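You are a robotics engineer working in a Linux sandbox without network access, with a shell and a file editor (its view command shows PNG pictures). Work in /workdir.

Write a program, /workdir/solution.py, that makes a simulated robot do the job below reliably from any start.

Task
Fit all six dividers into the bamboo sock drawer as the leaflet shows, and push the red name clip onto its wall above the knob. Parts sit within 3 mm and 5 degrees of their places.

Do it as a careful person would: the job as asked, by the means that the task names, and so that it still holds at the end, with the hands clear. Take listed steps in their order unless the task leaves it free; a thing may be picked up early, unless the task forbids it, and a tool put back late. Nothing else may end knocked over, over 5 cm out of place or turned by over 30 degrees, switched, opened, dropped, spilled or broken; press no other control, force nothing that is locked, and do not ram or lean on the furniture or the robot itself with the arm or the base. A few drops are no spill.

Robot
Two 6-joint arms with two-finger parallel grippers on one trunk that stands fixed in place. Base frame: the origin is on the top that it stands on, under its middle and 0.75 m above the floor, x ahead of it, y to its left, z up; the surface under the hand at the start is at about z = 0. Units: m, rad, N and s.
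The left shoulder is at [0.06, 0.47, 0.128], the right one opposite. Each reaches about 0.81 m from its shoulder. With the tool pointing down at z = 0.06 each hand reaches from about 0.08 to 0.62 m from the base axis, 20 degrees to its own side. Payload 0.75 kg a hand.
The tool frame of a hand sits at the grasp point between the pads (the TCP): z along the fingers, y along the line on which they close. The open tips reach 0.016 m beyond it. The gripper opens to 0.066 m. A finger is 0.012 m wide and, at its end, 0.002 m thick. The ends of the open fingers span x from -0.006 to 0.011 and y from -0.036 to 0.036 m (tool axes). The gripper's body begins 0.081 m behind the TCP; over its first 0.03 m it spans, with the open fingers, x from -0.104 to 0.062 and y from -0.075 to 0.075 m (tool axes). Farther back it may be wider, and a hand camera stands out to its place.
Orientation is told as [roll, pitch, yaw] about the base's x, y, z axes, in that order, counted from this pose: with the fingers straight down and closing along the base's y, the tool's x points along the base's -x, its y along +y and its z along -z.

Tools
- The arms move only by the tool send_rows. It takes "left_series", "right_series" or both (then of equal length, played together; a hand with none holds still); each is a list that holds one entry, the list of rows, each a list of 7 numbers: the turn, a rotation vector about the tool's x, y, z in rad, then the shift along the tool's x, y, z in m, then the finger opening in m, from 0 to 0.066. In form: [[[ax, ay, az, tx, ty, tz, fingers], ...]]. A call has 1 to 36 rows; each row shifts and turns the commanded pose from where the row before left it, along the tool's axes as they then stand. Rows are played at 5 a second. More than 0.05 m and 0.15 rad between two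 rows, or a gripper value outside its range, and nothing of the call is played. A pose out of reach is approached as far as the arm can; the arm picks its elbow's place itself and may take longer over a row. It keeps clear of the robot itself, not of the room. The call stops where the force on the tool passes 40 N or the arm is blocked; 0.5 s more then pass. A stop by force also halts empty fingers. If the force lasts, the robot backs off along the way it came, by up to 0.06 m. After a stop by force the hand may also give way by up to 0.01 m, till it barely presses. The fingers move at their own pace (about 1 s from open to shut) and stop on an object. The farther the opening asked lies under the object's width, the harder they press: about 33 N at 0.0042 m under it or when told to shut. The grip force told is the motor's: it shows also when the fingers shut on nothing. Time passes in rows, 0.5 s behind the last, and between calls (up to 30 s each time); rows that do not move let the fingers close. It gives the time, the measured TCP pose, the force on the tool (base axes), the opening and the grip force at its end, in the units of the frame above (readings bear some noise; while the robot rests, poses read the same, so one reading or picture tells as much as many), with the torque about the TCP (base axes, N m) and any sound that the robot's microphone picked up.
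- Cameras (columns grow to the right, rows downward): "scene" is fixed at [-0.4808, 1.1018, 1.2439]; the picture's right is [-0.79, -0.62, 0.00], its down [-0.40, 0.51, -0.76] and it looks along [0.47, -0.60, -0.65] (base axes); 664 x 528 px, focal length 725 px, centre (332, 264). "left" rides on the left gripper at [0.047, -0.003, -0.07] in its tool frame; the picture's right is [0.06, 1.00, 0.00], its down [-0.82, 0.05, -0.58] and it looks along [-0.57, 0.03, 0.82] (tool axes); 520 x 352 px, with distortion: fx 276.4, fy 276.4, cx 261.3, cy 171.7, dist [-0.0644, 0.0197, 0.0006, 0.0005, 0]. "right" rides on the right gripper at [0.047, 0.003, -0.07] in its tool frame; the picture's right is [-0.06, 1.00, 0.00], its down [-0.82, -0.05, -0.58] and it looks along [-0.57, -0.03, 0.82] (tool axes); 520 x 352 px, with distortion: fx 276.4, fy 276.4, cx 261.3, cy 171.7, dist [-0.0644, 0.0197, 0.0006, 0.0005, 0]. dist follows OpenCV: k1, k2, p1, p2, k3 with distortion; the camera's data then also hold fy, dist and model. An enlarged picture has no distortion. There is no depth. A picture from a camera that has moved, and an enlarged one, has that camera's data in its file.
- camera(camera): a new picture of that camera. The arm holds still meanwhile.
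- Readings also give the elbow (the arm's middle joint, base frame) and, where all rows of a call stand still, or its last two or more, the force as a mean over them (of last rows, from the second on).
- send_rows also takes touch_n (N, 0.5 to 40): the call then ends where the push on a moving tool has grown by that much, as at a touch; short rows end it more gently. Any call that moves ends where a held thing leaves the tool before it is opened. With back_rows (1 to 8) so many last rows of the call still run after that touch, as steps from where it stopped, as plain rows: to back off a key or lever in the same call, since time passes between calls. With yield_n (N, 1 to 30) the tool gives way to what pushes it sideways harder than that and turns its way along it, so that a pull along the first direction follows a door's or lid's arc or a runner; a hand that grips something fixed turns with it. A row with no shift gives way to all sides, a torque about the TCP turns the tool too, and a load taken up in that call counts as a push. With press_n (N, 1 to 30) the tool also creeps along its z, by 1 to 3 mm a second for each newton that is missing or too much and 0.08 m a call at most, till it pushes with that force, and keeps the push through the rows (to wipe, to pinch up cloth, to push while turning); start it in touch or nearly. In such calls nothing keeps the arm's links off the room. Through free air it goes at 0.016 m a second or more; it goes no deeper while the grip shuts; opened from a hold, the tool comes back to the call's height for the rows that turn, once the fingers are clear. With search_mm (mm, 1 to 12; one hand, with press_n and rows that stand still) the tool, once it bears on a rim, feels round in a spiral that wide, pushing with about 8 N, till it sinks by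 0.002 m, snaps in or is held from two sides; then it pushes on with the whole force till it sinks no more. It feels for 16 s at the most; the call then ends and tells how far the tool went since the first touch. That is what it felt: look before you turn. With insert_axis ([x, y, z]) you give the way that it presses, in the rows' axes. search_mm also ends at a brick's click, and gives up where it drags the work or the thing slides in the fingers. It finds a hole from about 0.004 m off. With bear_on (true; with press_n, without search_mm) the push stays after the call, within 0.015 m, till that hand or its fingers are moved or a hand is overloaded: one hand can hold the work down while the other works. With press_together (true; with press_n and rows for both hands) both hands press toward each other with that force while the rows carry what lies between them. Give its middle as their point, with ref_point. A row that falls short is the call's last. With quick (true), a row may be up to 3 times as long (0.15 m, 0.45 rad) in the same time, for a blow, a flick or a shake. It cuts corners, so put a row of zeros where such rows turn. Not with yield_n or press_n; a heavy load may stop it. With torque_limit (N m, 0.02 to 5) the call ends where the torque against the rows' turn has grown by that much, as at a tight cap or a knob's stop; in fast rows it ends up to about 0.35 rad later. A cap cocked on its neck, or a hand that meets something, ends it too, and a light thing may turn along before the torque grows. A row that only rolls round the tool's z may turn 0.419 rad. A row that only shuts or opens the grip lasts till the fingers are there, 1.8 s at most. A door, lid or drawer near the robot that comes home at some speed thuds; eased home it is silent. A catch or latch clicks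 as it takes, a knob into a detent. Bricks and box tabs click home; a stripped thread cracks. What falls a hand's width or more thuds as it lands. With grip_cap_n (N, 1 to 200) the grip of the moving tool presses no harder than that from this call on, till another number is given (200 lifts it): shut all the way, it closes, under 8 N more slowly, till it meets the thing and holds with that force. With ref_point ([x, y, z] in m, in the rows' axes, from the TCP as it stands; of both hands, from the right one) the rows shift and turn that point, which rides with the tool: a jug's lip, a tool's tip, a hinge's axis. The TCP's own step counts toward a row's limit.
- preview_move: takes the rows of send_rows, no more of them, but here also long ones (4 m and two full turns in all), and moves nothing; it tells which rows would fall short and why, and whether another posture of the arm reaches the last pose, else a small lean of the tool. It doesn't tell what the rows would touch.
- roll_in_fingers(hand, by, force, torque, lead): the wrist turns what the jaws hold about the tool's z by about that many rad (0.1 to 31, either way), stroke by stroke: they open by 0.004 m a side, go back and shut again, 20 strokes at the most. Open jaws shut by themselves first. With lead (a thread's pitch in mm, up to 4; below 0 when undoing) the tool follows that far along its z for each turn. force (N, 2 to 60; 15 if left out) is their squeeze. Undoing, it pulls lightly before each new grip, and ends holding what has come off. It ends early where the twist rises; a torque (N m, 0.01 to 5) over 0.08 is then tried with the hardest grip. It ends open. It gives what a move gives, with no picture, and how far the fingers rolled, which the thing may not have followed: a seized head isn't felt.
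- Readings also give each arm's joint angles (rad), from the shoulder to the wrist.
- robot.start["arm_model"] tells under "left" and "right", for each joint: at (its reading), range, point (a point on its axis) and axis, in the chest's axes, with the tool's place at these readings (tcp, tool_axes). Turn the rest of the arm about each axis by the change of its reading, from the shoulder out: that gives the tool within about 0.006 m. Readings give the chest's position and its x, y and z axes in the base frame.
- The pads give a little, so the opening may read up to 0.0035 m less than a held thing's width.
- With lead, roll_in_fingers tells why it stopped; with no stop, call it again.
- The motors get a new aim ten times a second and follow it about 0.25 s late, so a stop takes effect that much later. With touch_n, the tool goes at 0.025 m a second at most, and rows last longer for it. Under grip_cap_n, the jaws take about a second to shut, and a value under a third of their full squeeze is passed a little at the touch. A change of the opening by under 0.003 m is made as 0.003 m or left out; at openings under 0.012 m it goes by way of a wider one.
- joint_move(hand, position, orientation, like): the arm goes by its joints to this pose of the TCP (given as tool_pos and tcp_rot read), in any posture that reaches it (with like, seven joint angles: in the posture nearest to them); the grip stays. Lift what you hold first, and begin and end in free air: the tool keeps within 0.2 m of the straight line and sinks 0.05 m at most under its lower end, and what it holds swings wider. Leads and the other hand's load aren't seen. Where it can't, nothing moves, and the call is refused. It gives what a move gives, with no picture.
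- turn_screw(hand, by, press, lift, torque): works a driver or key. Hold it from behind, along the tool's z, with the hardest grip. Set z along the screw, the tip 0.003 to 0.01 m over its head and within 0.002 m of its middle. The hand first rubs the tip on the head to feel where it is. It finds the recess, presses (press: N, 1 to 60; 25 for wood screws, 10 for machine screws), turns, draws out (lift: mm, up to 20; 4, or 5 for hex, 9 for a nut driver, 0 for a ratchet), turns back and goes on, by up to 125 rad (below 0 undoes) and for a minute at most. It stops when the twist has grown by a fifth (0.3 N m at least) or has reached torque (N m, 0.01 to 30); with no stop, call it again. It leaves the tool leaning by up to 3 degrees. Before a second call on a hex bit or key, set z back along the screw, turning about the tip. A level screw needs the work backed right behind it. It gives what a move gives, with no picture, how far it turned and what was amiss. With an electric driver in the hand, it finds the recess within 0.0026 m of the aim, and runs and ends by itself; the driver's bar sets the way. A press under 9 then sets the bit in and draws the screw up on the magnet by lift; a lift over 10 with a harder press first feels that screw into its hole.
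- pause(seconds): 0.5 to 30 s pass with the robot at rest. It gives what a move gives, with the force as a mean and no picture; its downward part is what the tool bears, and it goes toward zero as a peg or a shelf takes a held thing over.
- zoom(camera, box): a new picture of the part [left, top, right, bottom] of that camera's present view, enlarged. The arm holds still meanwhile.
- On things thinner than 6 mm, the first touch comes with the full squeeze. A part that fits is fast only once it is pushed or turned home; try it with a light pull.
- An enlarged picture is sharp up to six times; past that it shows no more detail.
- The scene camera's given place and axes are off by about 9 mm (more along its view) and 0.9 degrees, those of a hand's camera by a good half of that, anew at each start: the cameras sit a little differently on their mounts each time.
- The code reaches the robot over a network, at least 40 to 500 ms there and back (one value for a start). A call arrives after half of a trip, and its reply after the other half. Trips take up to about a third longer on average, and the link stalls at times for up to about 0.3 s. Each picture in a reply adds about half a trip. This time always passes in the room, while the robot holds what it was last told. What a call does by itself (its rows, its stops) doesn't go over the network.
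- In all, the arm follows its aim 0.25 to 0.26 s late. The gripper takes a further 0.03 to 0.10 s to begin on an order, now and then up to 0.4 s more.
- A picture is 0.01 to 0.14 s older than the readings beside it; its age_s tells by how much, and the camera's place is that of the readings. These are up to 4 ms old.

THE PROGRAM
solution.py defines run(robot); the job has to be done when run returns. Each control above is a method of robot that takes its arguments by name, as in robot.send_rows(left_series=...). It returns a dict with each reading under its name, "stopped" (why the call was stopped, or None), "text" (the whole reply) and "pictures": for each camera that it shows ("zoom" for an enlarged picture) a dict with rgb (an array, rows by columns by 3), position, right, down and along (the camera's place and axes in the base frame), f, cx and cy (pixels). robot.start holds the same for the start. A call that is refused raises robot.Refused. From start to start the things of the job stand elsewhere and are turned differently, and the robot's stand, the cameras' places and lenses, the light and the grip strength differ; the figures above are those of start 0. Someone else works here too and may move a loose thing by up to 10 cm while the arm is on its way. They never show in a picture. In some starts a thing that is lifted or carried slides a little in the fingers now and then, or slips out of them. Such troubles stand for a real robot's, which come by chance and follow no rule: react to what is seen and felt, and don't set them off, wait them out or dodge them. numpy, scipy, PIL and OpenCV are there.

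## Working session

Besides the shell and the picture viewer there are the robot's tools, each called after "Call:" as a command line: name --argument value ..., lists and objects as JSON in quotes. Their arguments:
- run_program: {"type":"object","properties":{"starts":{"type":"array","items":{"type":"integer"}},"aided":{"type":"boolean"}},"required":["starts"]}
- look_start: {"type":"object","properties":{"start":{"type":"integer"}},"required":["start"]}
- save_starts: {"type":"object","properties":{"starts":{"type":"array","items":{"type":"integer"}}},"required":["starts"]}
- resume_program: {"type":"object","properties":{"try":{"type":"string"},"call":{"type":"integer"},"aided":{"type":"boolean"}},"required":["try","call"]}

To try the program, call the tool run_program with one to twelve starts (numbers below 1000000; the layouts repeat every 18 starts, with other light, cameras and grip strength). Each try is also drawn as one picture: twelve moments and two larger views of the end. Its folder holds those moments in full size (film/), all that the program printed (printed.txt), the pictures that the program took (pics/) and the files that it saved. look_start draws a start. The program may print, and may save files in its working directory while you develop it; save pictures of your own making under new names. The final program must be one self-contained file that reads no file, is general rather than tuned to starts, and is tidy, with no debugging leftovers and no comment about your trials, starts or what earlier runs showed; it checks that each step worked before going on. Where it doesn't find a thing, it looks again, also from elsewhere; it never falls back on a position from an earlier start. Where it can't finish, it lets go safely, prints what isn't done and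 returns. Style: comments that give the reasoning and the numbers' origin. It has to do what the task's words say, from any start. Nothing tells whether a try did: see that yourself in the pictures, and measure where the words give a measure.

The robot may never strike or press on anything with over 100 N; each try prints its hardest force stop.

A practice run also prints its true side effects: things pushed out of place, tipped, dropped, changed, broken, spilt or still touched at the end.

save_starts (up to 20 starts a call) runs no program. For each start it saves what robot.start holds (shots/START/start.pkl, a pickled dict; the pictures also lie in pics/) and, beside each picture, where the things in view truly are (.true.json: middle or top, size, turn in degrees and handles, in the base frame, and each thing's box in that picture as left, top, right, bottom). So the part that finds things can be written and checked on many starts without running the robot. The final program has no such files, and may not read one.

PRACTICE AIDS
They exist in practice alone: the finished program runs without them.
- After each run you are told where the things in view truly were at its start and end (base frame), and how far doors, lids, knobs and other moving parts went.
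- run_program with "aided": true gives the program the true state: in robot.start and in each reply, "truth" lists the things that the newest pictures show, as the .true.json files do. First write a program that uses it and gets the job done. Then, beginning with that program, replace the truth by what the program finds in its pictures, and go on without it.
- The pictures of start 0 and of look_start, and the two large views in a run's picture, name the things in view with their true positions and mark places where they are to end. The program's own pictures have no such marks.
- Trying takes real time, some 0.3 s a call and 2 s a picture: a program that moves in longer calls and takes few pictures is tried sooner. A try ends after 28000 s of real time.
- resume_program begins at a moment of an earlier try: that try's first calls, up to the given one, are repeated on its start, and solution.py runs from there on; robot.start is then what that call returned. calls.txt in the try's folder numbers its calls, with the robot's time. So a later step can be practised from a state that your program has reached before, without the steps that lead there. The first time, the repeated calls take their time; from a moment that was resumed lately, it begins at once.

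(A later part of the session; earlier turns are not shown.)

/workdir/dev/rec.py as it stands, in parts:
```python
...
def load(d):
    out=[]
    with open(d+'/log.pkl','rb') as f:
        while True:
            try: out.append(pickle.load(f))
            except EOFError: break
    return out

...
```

```bash
cd /workdir && cat src/p6_job.py dev/tail.py
```

```text
# ---------------------------------------------------------------------------------------------
# The job
# ---------------------------------------------------------------------------------------------

UP = 0.06  # how far a hand stands off, along its fingers, before and after a grip
LIFT = 0.09  # takes a part clear of its neighbours
NARROW = 0.018  # how much wider than a part the fingers open beside its neighbours


def box(x, y, z, T=np.eye(4)):
    return Body(Shape([(x, y, z, 'dark')]), T)


def top_grips(shape, places, tilts, deep):
    """Grips on a part's top, across its thickness, as the part's pose in the tool frame.

    deep: how far down the fingertips reach (they lie 16 mm beyond the tool's origin).
    """
    height = shape.height + 16 * MM - deep
    return [inverse(turn(z=flip) @ shift(x, 0, height) @ turn(y=tilt * DEG) @ turn(z=spin) @ DOWN)
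            for x, tilt, flip, spin in itertools.product(places, tilts, (0, np.pi), (0, np.pi))
            if x or tilt or not spin]


def fitting_grips(shape):
    """Midway between slots, where the fingers pass between the crossing dividers."""
    places = (0, 0.062, 0.12) if shape is LONG else (0,)
    return top_grips(shape, places, (0, 10, 20, 30), 0.014 if shape is CLIP else 0.022)


def passing_grips(shape):
    """Toward an end and leaning outward, which leaves the middle free for the other hand."""
    places = min(shape.half_length - 0.017, 0.112) - np.array([0, 0.02, -0.008])
    return [grip for deep in (0.022, 0.014) for grip in top_grips(shape, places, (60, 50, 40, 30, 15), deep)]


def width_in(shape, grip):
    return np.ptp(apply(grip, shape.corners)[:, 1])


def ends_off(part, goal):
    """How far the part's two lower ends are from the goal's, in the goal's axes."""
    ends = np.outer((-1, 1), (part.shape.half_length, 0, 0))
    return apply(inverse(goal) @ part.T, ends) - ends


class Job(Bench):
    """Moves the arms among the things, and does the leaflet's steps."""

    def other(self, arm):
        return self.arms[arm is self.arms[0]]

    # -- Getting about ------------------------------------------------------------------------

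    def surroundings(self):
        """What stands round the board is not mapped but kept out of: the table, the mast behind,
        the leaflet leaning back ahead, the clear box on the left, odds and ends on the right."""
        board = shift(*self.board.T[:2, 3])
        return [box((-900, 900), (-900, 900), (-200, 8.5)),
                box((-400, 38), (-38, 38), (0, 600)), box((-400, 58), (-58, 58), (0, 110)),
                box((0, 300), (-350, 350), (0, 320), board @ shift(x=0.21) @ turn(y=28 * DEG)),
                box((-220, 400), (458, 900), (0, 235), board),
                box((-250, 400), (-900, -600), (0, 60), board),
                box((0, 400), (-900, -760), (0, 320), board)]

    def obstacles(self, arm, but=None, other_arm=True):
        bodies = [b for b in self.things if b not in (self.board, arm.load, but)]
        return self.surroundings() + bodies + (self.other(arm).bodies() if other_arm else [])

    def route(self, arm, goal):
        """Joint positions through which the arm gets to the goal with 15 mm to spare."""
        obstacles = self.obstacles(arm)
        ends = [arm.clearance(q, obstacles) for q in (arm.q, goal)]
        if ends[1] < 0:
            return None

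        def free(a, b):
            count = int(np.abs((b - a) * (1, 1, 1, 0.5, 0.5, 0.4)).max() / 0.04) + 2
            for q in np.linspace(a, b, count)[np.argsort(np.arange(count) * 0.618 % 1)]:
                # Near an end that is itself in a tight spot, less has to do.
                need = min([0.015] + [gap - MM + 0.05 * np.abs(q - end).max()
                                      for gap, end in zip(ends, (arm.q, goal))])
                if arm.clearance(q, obstacles) < need:
                    return False
            return True

        def raised(q, height):
            above = arm.solve(shift(z=height) @ arm.tool(q))
            return q - (0, 2 * height, 0, 0, 0, 0) if above is None else above

        random = np.random.default_rng(0)
        routes = [[goal]] + [[raised(arm.q, h), raised(goal, h), goal] for h in (0.04, 0.08, 0.14)]
        for spread in np.linspace(0.1, 0.7, 120):
            via = np.clip((arm.q + goal) / 2 + random.normal(0, spread, 6), LOWEST, HIGHEST)
            routes += [[via, goal], [raised(arm.q, 0.04), via, raised(goal, 0.04), goal]]
        return next((stops for stops in routes
                     if all(free(a, b) for a, b in zip([arm.q] + stops, stops))), None)

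    def travel(self, arm, T):
        goal, other = arm.solve(T, margin=-0.02), self.other(arm)
        if goal is None:
            raise Trouble(f'the {arm.side} arm does not reach')
        stops = self.route(arm, goal)
        if stops is None and not other.load:
            self.park(other)
            stops = self.route(arm, goal)
        if stops is None:
            raise Trouble(f'no free way for the {arm.side} arm')
        log('travel', arm.side, len(stops), T[:3, 3] / MM)
        arm.sweep(stops, 0.8 if arm.load else 1)

    def park(self, arm):
        """Draws an arm back, high over its own end of the board."""
        side = np.sign(arm.shoulder[1])
        stops = self.route(arm, arm.joints(tool_pose(0.24, 0.33 * side, 0.22, 0, 0, -0.6 * side)))
        if stops:
            arm.sweep(stops)

    def watch(self, arm, body):
        """Sends a free hand to where its camera shows the most of a body's edges."""
        focus, choices = body.middle(), []
        bearing = np.arctan2(*(focus - arm.shoulder)[1::-1])
        # The body is to appear 10 degrees short of the fingertips, where nothing hides it.
        eye = inverse(shift(*arm.mount[:3, 3]) @ turn(y=-17 * DEG))
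        for swing, dip, far in itertools.product(span(1.2, 0.4), (30, 45, 60), (0.22, 0.3, 0.38, 0.46)):
            T = (shift(*focus) @ turn(z=bearing + swing) @ turn(y=(dip - 90) * DEG) @ DOWN
                 @ shift(z=-far) @ eye)
            q = arm.solve(T, margin=0.03)
            if q is not None and arm.clearance(q, self.obstacles(arm)) > 0.025:
                choices.append((T, q))
        view = View(arm.lens, None, None, self.other(arm).bodies(),
                    Body(hand_shape(WIDE), inverse(arm.mount)))

        def worth(choice):
            view.T = choice[0] @ arm.mount
            outline = view.outline([body, self.drawer], self.things, spacing=3)
            counts = np.bincount(3 * outline.owner + outline.axis, minlength=6)
            return np.sqrt(counts) @ (1, 1, 1, 0.3, 0.3, 0.3) - 1.5 * np.abs(choice[1] - arm.q).max()

        if not choices:
            raise Trouble(f'the {arm.side} hand has nowhere to watch from')
        arm.opening = WIDE
        self.travel(arm, max(choices, key=worth)[0])

    # -- Planning grips -----------------------------------------------------------------------

    def can(self, arm, part, T, grip, lift=0.0):
        """The joints with which the arm can grip the part at T, come and go, and lift it."""
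        tool = T @ inverse(grip)
        qs = [arm.solve(P, 0.03) for P in (tool, tool @ shift(z=-UP), shift(z=lift) @ tool)]
        if any(q is None for q in qs) or np.ptp(qs, axis=0).max() > 1:
            return None
        obstacles = self.obstacles(arm, but=part, other_arm=False)
        opening = min(width_in(part.shape, grip) + NARROW, WIDE)
        clear = all(arm.clearance(q, obstacles, fingers, loaded=False) > spare * MM
                    for q, fingers, spare in zip(qs, (opening, WIDE, opening), (0, 8, 8)))
        return qs[0] if clear else None

    def meeting(self, giver, given, taker, taken, part):
        """Where in the air a part can pass from one hand to the other with the least ado."""
        hand, spheres = Body(hand_shape(width_in(part.shape, given)), inverse(given)), hand_spheres(WIDE)
        for back in (0, UP / 2, UP):
            points = apply(inverse(taken) @ shift(z=-back), spheres[:, :3])
            if (hand.distances(points) - spheres[:, 3]).min() < 0.012:
                return None
        choices = []
        for lean in (0, 0.25, 0.5):  # the taker points straight down, or both lean in part
            down = unit(lean * given[2, :3] + (1 - lean) * taken[2, :3])
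            level = pose(Rotation.align_vectors([(0, 0, -1)], [down])[0].as_matrix())
            for x, y, z, yaw in itertools.product((0.3, 0.38), (-0.06, 0.02, 0.1), (0.13, 0.18),
                                                  np.arange(12) * np.pi / 6):
                T = shift(x, y, z) @ turn(z=yaw) @ level
                qs = [giver.solve(T @ inverse(given), 0.15), taker.solve(T @ inverse(taken), 0.15)]
                if all(q is not None for q in qs):
                    strain = np.square(np.array(qs) - (0, 0, 1.5, 0, 1.3, 0)) @ (1, 1, 1, 1, 1, 0.2)
                    choices.append((strain.sum() + 2 * lean, T, qs))
        obstacles = self.obstacles(giver, but=part, other_arm=False)
        for _, T, qs in sorted(choices, key=lambda choice: choice[0])[:25]:
            points = apply(T, part.shape.points[::12])
            if (min(body.distances(points).min() for body in obstacles) > 0.025
                    and taker.clearance(qs[1], giver.bodies(qs[0])[:2], WIDE, loaded=False) > 0.03
                    and self.can(giver, part, T, given) is not None
                    and self.can(taker, part, T, taken) is not None):
                return T
        return None

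    def plan(self, part, place):
        """The hands and grips by which a part gets to its place: [(arm, grip, meeting pose)]."""
        last = [(arm, grip) for grip in fitting_grips(part.shape) for arm in self.arms
                if self.way_in(arm, part, grip, place) is not None]
        for arm, grip in last:
            if self.can(arm, part, part.T, grip, LIFT) is not None:
                return [(arm, grip, None)]
        first = [(arm, grip) for grip in passing_grips(part.shape) for arm in self.arms
                 if self.can(arm, part, part.T, grip, LIFT) is not None]
        for (taker, taken), (giver, given) in itertools.product(last, first):
            T = None if giver is taker else self.meeting(giver, given, taker, taken, part)
            if T is not None:
                return [(giver, given, None), (taker, taken, T)]
        raise Trouble('no grip takes it to its place')

    def way_in(self, arm, part, grip, place):
        """The place, turned end for end if that suits the arm better; None if out of its reach."""
        ways = [place, place @ turn(z=np.pi)]
        qs = [self.can(arm, part, self.drawer.T @ T, grip, RIM - place[2, 3] + 0.025) for T in ways]
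        usable = [(abs(q[5]), i) for i, q in enumerate(qs) if q is not None]
        return ways[min(usable)[1]] if usable else None

    # -- Handling parts -----------------------------------------------------------------------

    def take(self, arm, part, grip):
        """Grips a part where it stands or where the other hand holds it."""
        giver, width = self.holder(part), width_in(part.shape, grip)
        arm.opening = WIDE
        self.travel(arm, part.T @ inverse(grip) @ shift(z=-UP))
        expected = part.T
        if self.look([part], [arm, giver] if giver else [arm]):
            raise Trouble('it is not to be seen')
        if np.abs(ends_off(part, expected)).max() > 0.02:
            raise Trouble('it has moved')
        goal = part.T @ inverse(grip)
        arm.set_fingers(min(width + NARROW, WIDE))
        arm.line(goal)
        arm.trim(goal, within=0.8 * MM)
        log('at grip', offset(arm.tool(), goal) / MM)
        arm.set_fingers(0.0)
        log('width', arm.width / MM)
        if not width - 4.2 * MM < arm.width < width + 3 * MM:
            self.let_go(arm)
            raise Trouble('the grip missed it')
        arm.load, arm.grip = part, squared(inverse(arm.tool()) @ part.T)
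        self.seats.pop(part, None)
        if giver:
            self.let_go(giver)
        else:
            arm.line(shift(z=LIFT) @ arm.tool())

    def let_go(self, arm):
        arm.load = None
        arm.set_fingers(min(arm.width + NARROW, WIDE))
        arm.line(arm.tool() @ shift(z=-UP))

    def insert(self, arm, part, place):
        """Lines a held part up over its place, lowers it in and presses it home."""
        entry = RIM - place[2, 3]  # its height above its seat when it reaches the rim

        def goal(height):
            return self.drawer.T @ shift(z=height) @ place

        def go(height):
            arm.line(goal(height) @ inverse(arm.grip), pace=0.2)

        def trim():
            arm.trim(goal(0) @ inverse(arm.grip), arm.grip)

        def measure():
            points = np.r_[part.corners(), apply(goal(0), part.shape.corners * 1.1)]
            if self.look([self.drawer, part], self.arms, np.r_[points + 0.025, points - 0.025]):
                raise Trouble('it is not to be seen over the drawer')
            log('ends', ends_off(part, goal(entry)).ravel() / MM, 'grip', offset(arm.grip, grip0) / MM)
            return ends_off(part, goal(entry))

        grip0 = arm.grip
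        self.travel(arm, goal(entry + 0.025) @ inverse(arm.grip))
        self.watch(self.other(arm), part)
        for _ in range(4):
            measure()
            go(entry + 6 * MM)
            for _ in range(4):
                trim()
                off = measure()
                if np.abs(off[:, :2]).max() < 1 * MM:
                    break
            for height in np.arange(off[:, 2].mean() - 4 * MM, 0, -4 * MM):
                go(entry + height)
                trim()
            go(entry - 7 * MM)
            if measure()[:, 2].max() < -2.5 * MM:
                break
            go(entry + 0.02)
        else:
            raise Trouble('it does not go in')
        go(entry / 2)
        go(-2 * MM)
        log('down', ends_off(part, goal(0)).ravel() / MM)
        for force in (14, 28):
            if ends_off(part, goal(0))[:, 2].mean() < 1.5 * MM:
                break
            arm.push_down(force)
            log('pushed', ends_off(part, goal(0)).ravel() / MM)
        self.seats[part], part.T = place, goal(0)
        self.let_go(arm)
        arm.set_fingers(WIDE)
        measure()

    def fit_part(self, part, place):
        for arm in self.arms:
            arm.calibrate()
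        for arm, grip, meeting in self.plan(part, place):
            log('grip', arm.side, np.arccos(-grip[2, 2]) / DEG, inverse(grip)[:3, 3] / MM)
            if meeting is not None:
                giver = self.other(arm)
                self.travel(giver, meeting @ inverse(giver.grip))
            self.take(arm, part, grip)
        self.insert(arm, part, self.way_in(arm, part, grip, place))

    def survey(self):
        overviews, closeups = [self.overview()], [self.view(arm) for arm in self.arms]
        for poses in ROUND:
            for arm, p in sorted(zip(self.arms, poses), key=lambda pair: -abs(pair[1][1])):
                arm.sweep([arm.joints(tool_pose(*p))])
            overviews.append(self.overview())
            closeups += [self.view(arm) for arm in self.arms]
        return self.map_table(overviews, closeups)

    def work(self):
        log('missing', len(self.survey()))
        places = [(LONG, shift(0, y * MM, FLOOR)) for y in LONG_GROOVES]
        shorts = [shift(x * MM, 0, FLOOR) @ turn(z=np.pi / 2) for x in SHORT_GROOVES]
        places += [(SHORT, T) for T in sorted(shorts, key=lambda T: -(self.drawer.T @ T)[1, 3])]
        places.append((CLIP, shift(0, -99.5 * MM, RIM - 23 * MM)))
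        for shape, place in places:
            for attempt in range(3):
                keep(self)
                loose = [b for b in self.things if b.shape is shape and b not in self.seats]
                part = min(loose, key=lambda b: np.linalg.norm(b.middle() - self.drawer.middle()))
                log('=== part', shape.half_length, place[:3, 3] / MM)
                try:
                    self.fit_part(part, place)
                    break
                except Trouble as trouble:
                    log('TROUBLE', trouble)
                    print(trouble)
                    if any(arm.load for arm in self.arms) or 'moved' not in str(trouble):
                        self.overview()
                        raise
        for arm in self.arms:
            self.park(arm)
        self.look([self.drawer], [])


def squared(grip):
    """A part's pose in the tool frame once the pads have centred it and turned it parallel."""
    across = grip[:3, np.abs(grip[1, :3]).argmax()]
    T = pose(matrix(np.cross(across * np.sign(across[1]), (0, 1, 0)))) @ grip
    return shift(y=-T[1, 3]) @ T


def run(robot):
    job = JOB[0] = Job(robot)
    job.work()


# ---- development only ----
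import sys, time
sys.path.insert(0, '/workdir/dev')
np.set_printoptions(precision=1, suppress=True, linewidth=220, legacy='1.25')
LOG = [sys.stdout, None]
def _one_thread():
    import ctypes
        lib = ctypes.CDLL(path)
        for name in ('openblas_set_num_threads', 'scipy_openblas_set_num_threads', 'scipy_openblas_set_num_threads64_', 'openblas_set_num_threads64_'):
            if hasattr(lib, name): getattr(lib, name)(1)
    cv2.setNumThreads(1)
_one_thread()
def log(*a):
    print(f'[{LOG[1].n if LOG[1] else 0}|{time.process_time():.0f}]', *[round(float(x), 2) if isinstance(x, (float, np.floating)) else x for x in a], file=LOG[0], flush=True)
_run = run
def run(robot):
    from rec import Rec
    import traceback
    cv2.setNumThreads(1)
    LOG[:] = open('log.txt', 'w'), Rec(robot)
    try:
        _run(LOG[1])
    except Exception:
        log(traceback.format_exc()); print(LOG[1].n, traceback.format_exc().strip().splitlines()[-1][:200])
JOB = [None]
def draw(view, bodies, world):
    im = view.rgb.copy(); o = view.outline(bodies, world)
    if len(o.points):
        gap, w, _ = view.match(o, 2)
        for p, g, a in zip(o.pixels, gap, w): cv2.circle(im, tuple(np.round(p).astype(int)), 0 if a > 0 and abs(g) < 1 else 1, (0, 0, 255) if a > 0 and abs(g) < 1 else (255, 0, 255), -1)
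    return im
def show(bench, views):
    import os
    d = getattr(LOG[1], '__dict__', {}).get('d', '.') + '/looks'; os.makedirs(d, exist_ok=True)
    ims = [draw(v, bench.things, bench.things) for v in views]
    side = np.zeros((706, 520, 3), np.uint8)
    for i, im in enumerate(ims[1:3]): side[353 * i:353 * i + im.shape[0], :im.shape[1]] = im[::-1, ::-1]
    cv2.imwrite(f'{d}/{LOG[1].n:03d}.jpg', np.hstack([np.pad(ims[0], ((0, 706 - len(ims[0])), (0, 0), (0, 0))), side])[..., ::-1], [cv2.IMWRITE_JPEG_QUALITY, 92])
def keep(job):
    import pickle, os
    if type(job.robot).__name__ != 'Rec': return
    shapes = dict(DRAWER=DRAWER, BOARD=BOARD, LONG=LONG, SHORT=SHORT, CLIP=CLIP)
    state = dict(scene=job.scene_pose, things=[([k for k, v in shapes.items() if v is b.shape][0], b.T, job.seats.get(b)) for b in job.things],
                 arms=[{k: (job.things.index(v) if k == 'load' and v else v) for k, v in a.__dict__.items() if k not in ('robot', 'lens')} for a in job.arms])
    os.makedirs('states', exist_ok=True); pickle.dump(state, open(f'states/{job.robot.n:03d}.pkl', 'wb'))
def restore(job, path):
    import pickle
    state = pickle.load(open(path, 'rb')) if isinstance(path, str) else __import__('copy').deepcopy(path)
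    job.scene_pose, job.things, job.seats = state['scene'], [], {}
    for name, T, seat in state['things']:
        b = Body(globals()[name], T); job.things.append(b)
        if seat is not None: job.seats[b] = seat
    job.drawer, job.board = job.things[:2]
    for a, d in zip(job.arms, state['arms']):
        a.__dict__.update(d)
        if a.load is not None: a.load = job.things[a.load]
```

```bash
cd /workdir && cat dev/util.py dev/rec.py dev/sim0.py dev/looks.py dev/t13.py dev/t17.py dev/dump.py; cat dev/build.sh; ls runs | tail -12; ls runs/013_start5; df -h /workdir | tail -1
```

```text
import sys,time,pickle; sys.path.insert(0,'/workdir/dev')
from main import *
import main, rec
from mont import mont
np.set_printoptions(precision=2,suppress=True,linewidth=200)
def campose(p):
    u,_,vt=np.linalg.svd(np.array([p['right'],p['down'],p['along']]).T); return pose(u@vt,p['position'])
def draw(view,bodies,world,k=1):
    im=cv2.resize(view.rgb,None,fx=k,fy=k,interpolation=cv2.INTER_CUBIC) if k!=1 else view.rgb.copy()
    if not bodies: return im
    o=view.outline(bodies,world)
    if len(o.points):
        gap,w,_=view.match(o,2)
        for p,g,a in zip(o.pixels,gap,w): cv2.circle(im,tuple(np.round((p+.5)*k-.5).astype(int)),1 if k>1 else 0,(0,0,255) if a>0 and abs(g)<1 else (255,0,255),-1)
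    return im
NAMES={'bamboo sock drawer':DRAWER,'long divider':LONG,'short divider':SHORT,'red name clip':CLIP,'grey work board':BOARD}
def truth(things):
    W=[]
    for t in things:
        s=NAMES.get(t['name'])
        if s and 'yaw' in t:
            z=MAT_Z if s in(BOARD,DRAWER) or t['foot_top_z'][0]<.0101 else t['foot_top_z'][0]-.0003
            T=shift(*t['centre'][:2],z)@turn(z=t['yaw']*DEG)
            W.append(Body(s,T@shift(y=.01) if s is DRAWER else T))
    return W
def err(b,W):
    c=min((w for w in W if w.shape is b.shape),key=lambda w:np.linalg.norm(w.T[:3,3]-b.T[:3,3]),default=None)
    if c is None: return None
    d=(heading(b.T)-heading(c.T)+np.pi/2)%np.pi-np.pi/2
    return np.r_[(b.T[:3,3]-c.T[:3,3])/MM,d/DEG].round(1)
class Done(BaseException): pass
class Replay:
    """Plays back a try's replies, whatever is asked."""
    class Refused(Exception): pass
    def __init__(s,d,upto=10**9):
        s.d=d if '/' in d else '/workdir/runs/'+d; s.L=rec.load(s.d); s.n=0; s.start=s.reply(0); s.upto=upto; main.LOG[1]=s
    def reply(s,n):
        r=dict(s.L[n][3])
        r['pictures']={c:dict(p,n=n,rgb=cv2.imread(f'{s.d}/mine/{n:03d}_{c}.png')[...,::-1].copy()) for c,p in r.get('pictures',{}).items()}
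        return r
    def __getattr__(s,name):
        def g(**kw):
            pic=name in('zoom','camera')
            while True:
                if s.n+1>min(s.upto,len(s.L)-1): raise Done()
                nxt=s.L[s.n+1]; ispic=nxt[1] in('zoom','camera')
                if pic and not ispic:
                    s.n+=1; s.last=s.reply(s.n)
                    for a in main.JOB[0].arms:
                        a.read(s.last)
                        if a.load: a.load.T=a.tool()@a.grip
                    continue
                if not pic and ispic: return s.last
                if name=='send_rows' and nxt[1]==name:
                    k=[k for k in kw if k.endswith('series')][0]; k2=[k for k in nxt[2] if k.endswith('series')][0]
                    a,b=len(kw[k][0]),len(nxt[2][k2][0])
                    if a==1 and b>1: return s.last
                    if a>1 and b==1:
                        s.n+=1; continue
                break
            s.n+=1
            r=s.reply(s.n)
            if pic:
                p=list(r['pictures'].values())[0]; r['pictures']={'zoom':p,kw['camera']:p}
            else: s.last=r
            return r
        return g
"""Development only: records every call and reply."""
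import os, cv2, pickle, numpy as np
class Rec:
    def __init__(s, robot):
        s._r=robot; s.start=robot.start; s.Refused=robot.Refused; s.n=0; os.makedirs('mine',exist_ok=True)
        s._f=open('log.pkl','wb'); s._dump('start',{},robot.start)
    def _dump(s,name,kw,r):
        d=dict(r)
        if 'pictures' in d:
            d['pictures']={c:{k:v for k,v in p.items() if k!='rgb'} for c,p in r['pictures'].items()}
            for c,p in r['pictures'].items():
                cv2.imwrite(f'mine/{s.n:03d}_{c}.png',p['rgb'][...,::-1])
        pickle.dump((s.n,name,kw,d),s._f); s._f.flush()
    def __getattr__(s,name):
        f=getattr(s._r,name)
        def g(**kw):
            s.n+=1
            try: r=f(**kw)
            except s.Refused as e:
                s._dump(name,kw,{'refused':str(e)}); raise
            s._dump(name,kw,r)
            for c,p in r.get('pictures',{}).items():
                p['n']=s.n
            return r
        return g
def load(d):
    out=[]
    with open(d+'/log.pkl','rb') as f:
        while True:
            try: out.append(pickle.load(f))
            except EOFError: break
    return out

def pics(d):
    out={}
    for n,name,kw,r in load(d):
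        for c,p in r.get('pictures',{}).items():
            p=dict(p); p['rgb']=cv2.imread(f'{d}/mine/{n:03d}_{c}.png')[...,::-1].copy(); p['cam']=kw.get('camera',c); p['n']=n
            out[n if n else c]=p
    return out
from util import *
import json,io
class Still:
    class Refused(Exception): pass
    def __init__(s,n): s.start=pickle.load(open(f'/workdir/shots/{n}/start.pkl','rb'))
    def joint_move(s,**k): return s.start
def bench(n):
    j=Job(Still(n))
    t=json.load(open(f'/workdir/shots/{n}/pics/000_scene.true.json'))
    t=t if isinstance(t,list) else t['things']
    j.things=truth(t); j.drawer=[b for b in j.things if b.shape is DRAWER][0]; j.board=[b for b in j.things if b.shape is BOARD][0]
    return j
PLACES = [(LONG, shift(0, y * MM, FLOOR)) for y in LONG_GROOVES]+[(SHORT, shift(x * MM, 0, FLOOR) @ turn(z=np.pi / 2)) for x in SHORT_GROOVES]+[(CLIP, shift(0, -99.5 * MM, RIM - 23 * MM))]
def state(run,n):
    j=Job(Still(int(run.split('start')[1])%18)); restore(j,f'/workdir/runs/{run}/states/{n:03d}.pkl'); return j
def desc(g):
    t=inverse(g); return f"x{t[0,3]/MM:.0f} t{np.arctan2(-t[0,2],-t[2,2])/DEG:.0f} c{'+' if t[0,0]>0 else '-'}"
from util import *
import io
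def looks(run,pick=None):
    R=Replay(run); j=main.JOB[0]=Job(R)
    for k in pickle.load(open(f'/workdir/runs/{run}/looks.pkl','rb')):
        if pick and not pick(k): continue
        restore(j,k['state']); R.n=k['n']
        yield j,k,[j.things[i] for i in k['targets']],[j.arms[i] for i in k['arms']]
def views_of(j,k,targets,arms):
    j.robot.n=k['n']
    return [j.view(a,None) for a in [None,*arms]]
def unwarp(view,T,xr,zr,k=10,axes=(0,2)):
    xs=np.arange(xr[0],xr[1],1/k); zs=np.arange(zr[1],zr[0],-1/k)
    P=np.zeros((len(zs),len(xs),3)); P[...,axes[0]]=xs*MM; P[...,axes[1]]=zs[:,None]*MM
    px=np.float32(view.project(apply(T,P)))
    return cv2.remap(view.rgb,px[...,0],px[...,1],cv2.INTER_CUBIC)
from sim0 import *
def desc(g):
    t=inverse(g); return f"x{t[0,3]/MM:.0f} t{np.arctan2(-t[0,2],-t[2,2])/DEG:.0f} c{'+' if t[0,0]>0 else '-'}"
for n in map(int,sys.argv[1:]):
    j=bench(n); print('start',n)
    for shape,place in PLACES:
        loose = [b for b in j.things if b.shape is shape and b not in j.seats]
        part = min(loose, key=lambda b: np.linalg.norm(b.middle() - j.drawer.middle()))
        t0=time.time()
        try:
            p=j.plan(part,place)
            if len(p)>1 or 't0' not in desc(p[0][1]).replace('-0','0'): print('  ',part.T[:2,3],' | '.join(f"{a.side[0]} {desc(g)} "+(f"{m[:3,3]} yaw {heading(m)/DEG:.0f} up {m[2,2]:.2f}" if m is not None else '') for a,g,m in p),f'{time.time()-t0:.1f}s')
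        except Trouble as e: print('  ',part.T[:2,3],e)
        j.seats[part]=place; part.T=j.drawer.T@place
from looks import *
for run in sys.argv[1:]:
    out={}
    for j,k,t,a in looks(run):
        v=views_of(j,k,t,a); T0=[b.T for b in t]; f=j.fit(v)
        for b,T in zip(t,T0):
            key=('drawer' if b is j.drawer else {LONG:'long',SHORT:'short',CLIP:'clip'}[b.shape]+(' held' if j.holder(b) else ' seated' if b in j.seats else ''))
            out.setdefault(key,[]).append(int(100*f.share(b)))
            if len(t)==1 and len(a)==2: out.setdefault('handover dz',[]).append((round((b.T[2,3]-T[2,3])/MM,1)))
    print(run,out)
# replays a run and stores the state before every look
from util import *
import io,os
run=sys.argv[1]; R=Replay(run); main.LOG[0]=io.StringIO(); main.show=lambda *a:None
shapes = dict(DRAWER=DRAWER, BOARD=BOARD, LONG=LONG, SHORT=SHORT, CLIP=CLIP)
def snap(job):
    return dict(scene=job.scene_pose, things=[([k for k, v in shapes.items() if v is b.shape][0], b.T, job.seats.get(b)) for b in job.things],
                 arms=[{k: (job.things.index(v) if k == 'load' and v else v) for k, v in a.__dict__.items() if k not in ('robot', 'lens')} for a in job.arms])
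out=[]; look=Bench.look
def wrapped(self,targets,arms,points=None):
    out.append(dict(n=R.n,state=snap(self),targets=[self.things.index(t) for t in targets],arms=[self.arms.index(a) for a in arms],points=points))
    r=look(self,targets,arms,points); out[-1]['after']=snap(self); return r
Bench.look=wrapped
refind=Bench.refind
Bench.refind=lambda s,b,v: None if b is s.drawer else refind(s,b,v)
try: main._run(R)
except (Trouble,Done) as e: print(repr(e))
print(run,len(out),R.n,len(R.L)); pickle.dump(out,open(f'/workdir/runs/{run}/looks.pkl','wb'))
#!/bin/sh
cd /workdir; cat src/p*.py dev/tail.py > dev/main.py; cp dev/main.py solution.py
012_start11
012_start15
012_start3
012_start5
012_start7
012_start9
013_start0
013_start1
013_start15
013_start3
013_start5
013_start9
calls.txt
film
film.png
log.pkl
log.txt
looks
looks.pkl
mine
pics
printed.txt
solution.py
states
/dev/vda        252G  2.8G   79G   4% /
```

View /workdir/start0/pics/000_scene.png

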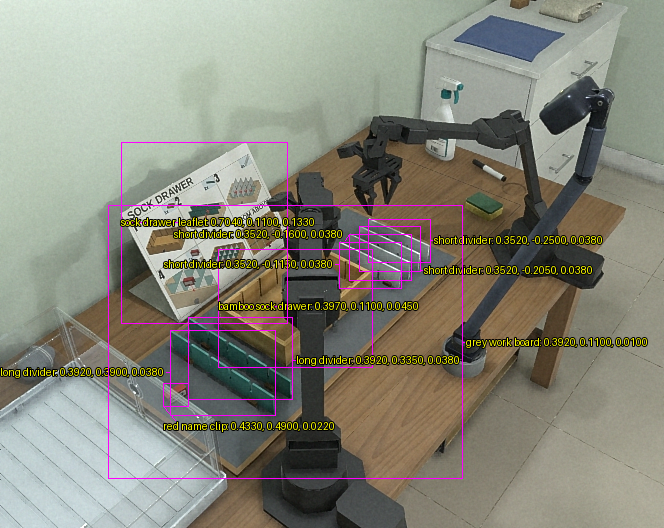

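```bash
cd /workdir/dev && python -c "
import rec
L=rec.load('../runs/013_start15')
for n,name,kw,r in L[-5:]:
    print(n,name,r.get('time'),r.get('left_grip_width'),r.get('left_grip_force'),r.get('left_tool_pos'),r.get('stopped'),list(r.keys()) if name=='zoom' else '')
print(L[-3][3]['text'][:900])
"; tail -5 ../runs/013_start15/log.txt; grep -h push ../runs/*/log.txt | head; grep -v bias ../runs/013_start1/log.txt | tail -32
```

```text
94 send_rows 168.5 0.0226 0.1 [0.3907, 0.3905, 0.061] None 
95 send_rows 169.8 0.0042 32.9 [0.3908, 0.3901, 0.0611] None 
96 send_rows 171.8 0.0 26.1 [0.3896, 0.389, 0.1239] stopped in row 8 (left hand): the held thing left the tool; the commanded pose is now the measured one 
97 joint_move 172.6 0.0 26.2 [0.3904, 0.389, 0.1246] None 
98 camera None None None None None 
time: 171.8
left_tool_pos: [0.3896, 0.389, 0.1239]
left_tcp_rot: [-0.05, 0.056, 0.0]
left_contact_force: [-0.8, -0.1, -2.4]
left_wrist_torque: [0.02, -0.07, 0.0]
left_grip_width: 0.0
left_grip_force: 26.1
left_joint angles: [0.204, 0.023, 0.0, 1.899, 0.063, 1.265, 0.185]
left_elbow: [0.1251, 0.456, 0.427]
right_tool_pos: [0.3908, 0.0936, 0.2275]
right_tcp_rot: [0.143, -0.724, 0.415]
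right_contact_force: [0.1, 0.4, 0.2]
right_wrist_torque: [-0.03, -0.01, 0.01]
right_grip_width: 0.0659
right_grip_force: 0.0
right_joint angles: [1.14, 0.698, 0.0, 0.686, -0.372, 1.119, 0.721]
right_elbow: [0.1601, -0.253, 0.3197]
left joints allow a turn about the tool's z of: [3.142, -2.793]
chest position: [0.0002, 0.0001, 0.1281]
chest axes: [[1.0, 0.0, 0.0], [0.0, 1.0, 0.0], [0.0, 0.0, 1.0]]
stopped in row 8 (left hand): the held thing left the tool; the commanded pose is now the measured one
           ~~~~~~~~~^^^^^^^^^^^^^^^^^^^^^^^^^^^^^^^^^^^^^^^^^^^^^
  File "solution.py", line 816, in send
    raise Trouble(f'the {self.side} arm was stopped: {reply["stopped"]}')
<run_path>.Trouble: the left arm was stopped: stopped in row 8 (left hand): the held thing left the tool; the commanded pose is now the measured one

[79|30] push 8 [1.92, -2.45, 5.79] [ 0.1  0.5 -0.   0.1  0.3  0.4]
[84|33] push 16 [4.7, -5.1, 16.3] [ 0.   0.3 -0.1  0.  -1.1  0.1]
[89|36] push 26 [5.32, -5.99, 22.95] [-0.3  0.3  0.1 -1.2 -2.1 -1.1]
[130|50] push 8 [3.1, -4.52, 9.16] [-0.   0.2 -0.1 -0.4 -0.4  0.1]
[70|28] push 8 [5.2, -5.62, 10.79] [-0.2  0.3  0.1 -1.5 -1.6  0.1]
[71|28] pushed [-0.6 -0.1  0.1 -0.6  0.6 -0.1]
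[120|35] push 8 [2.64, -2.91, 8.61] [-0.1  0.1  0.1 -1.4 -0.8  0.7]
[121|35] pushed [-0.3  0.1  0.1 -0.3  0.6  0.3]
[170|51] push 8 [9.63, 6.66, 9.55] [ -0.5  -0.9  -0.   21.9  32.4 -13. ]
[171|51] pushed [-2.5  1.4  3.5 -2.6 -0.2 -2.9]
[294|95] refind [0.0, 0.0, 0.0, 0.0, 0.0, 0.79] [ -49.   -29.8    1.1    6.7    2.9 -231.6]
[294|95] again [0.79] [0.82, 0.54]
[294|95] TROUBLE it has moved
[294|95] === part 0.02 [  0.  -99.5  49. ]
[294|95] grip left 0.0 [ 0.  0. 28.]
[294|95] travel left 1 [307.2 416.8  97.6]
[298|95] look [0.82] [0.74, 0.82]
[302|95] at grip [ 0.1  0.4 -0.5  1.  -1.2  1.3]
[303|95] width 16.7
[305|95] travel left 1 [299.9 163.1 133.2]
[306|96] travel right 1 [303.   42.1 218.8]
[310|97] look [0.68, 0.69] [0.64, 0.7, 0.86]
[310|97] ends [-0.9  2.1 26.4 -0.9  2.5 26. ] grip [ 0.7  0.3 -0.6 -1.9  3.9 -4.4]
[316|98] look [0.57, 0.6] [0.6, 0.68, 0.77]
[316|108] refind [0.57, 0.57, 0.55, 0.48, 0.52, 0.64] [  0.6  -1.6   2.5 -21.3 -11.9  -0. ]
[316|108] refind [0.54, 0.54, 0.55, 0.56, 0.53] [ 0.1 -0.6  0.6  7.1 -0.3 -0.4]
[316|109] again [0.64, 0.59] [0.69, 0.68, 0.76]
[316|109] ends [-0.  -0.7  6.5 -0.  -0.8  6.7] grip [ 0.9 -0.  -0.8 -8.9  1.  -4. ]
[323|110] look [0.62, 0.67] [0.72, 0.64, 0.73]
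[323|120] refind [0.63, 0.63, 0.63, 0.52, 0.58, 0.59] [ 0.1 -0.   0.1 -0.2 -0.   0.2]
[323|121] refind [0.57, 0.57, 0.58, 0.57, 0.58] [ 0.1  0.2 -0.  -2.9 -4.4 -0.8]
[323|122] again [0.62, 0.68] [0.72, 0.65, 0.73]
[323|122] ends [-0.5  0.1 -5.8 -0.5  0.1 -5.7] grip [ 0.5 -0.1 -0.3 -5.1 -3.  -2.3]
[325|122] down [ 0.1 -0.2  1.2  0.1  0.   1.2]
[331|123] look [0.64, 0.66] [0.74, 0.65, 0.7]
[331|132] refind [0.62, 0.62, 0.66, 0.62, 0.61, 0.54] [ 0.9  0.5 -0.   0.2  0.6  0.5]
[331|133] refind [0.63, 0.63, 0.66, 0.61, 0.64] [-1.2  0.1  0.3 14.4 -2.7 -3. ]
[331|134] again [0.63, 0.7] [0.75, 0.67, 0.71]
[331|134] ends [  0.4   0.9 -22.9   0.3   0.7 -22.6] grip [ 0.5 -0.1 -0.3 -5.1 -3.  -2.3]
[334|135] look [0.6] [0.69]
[334|142] refind [0.53, 0.63, 0.65, 0.49, 0.52, 0.7] [-1.4  2.  -1.6 29.  19.2 -1.5]
[334|143] again [0.7] [0.76]
```

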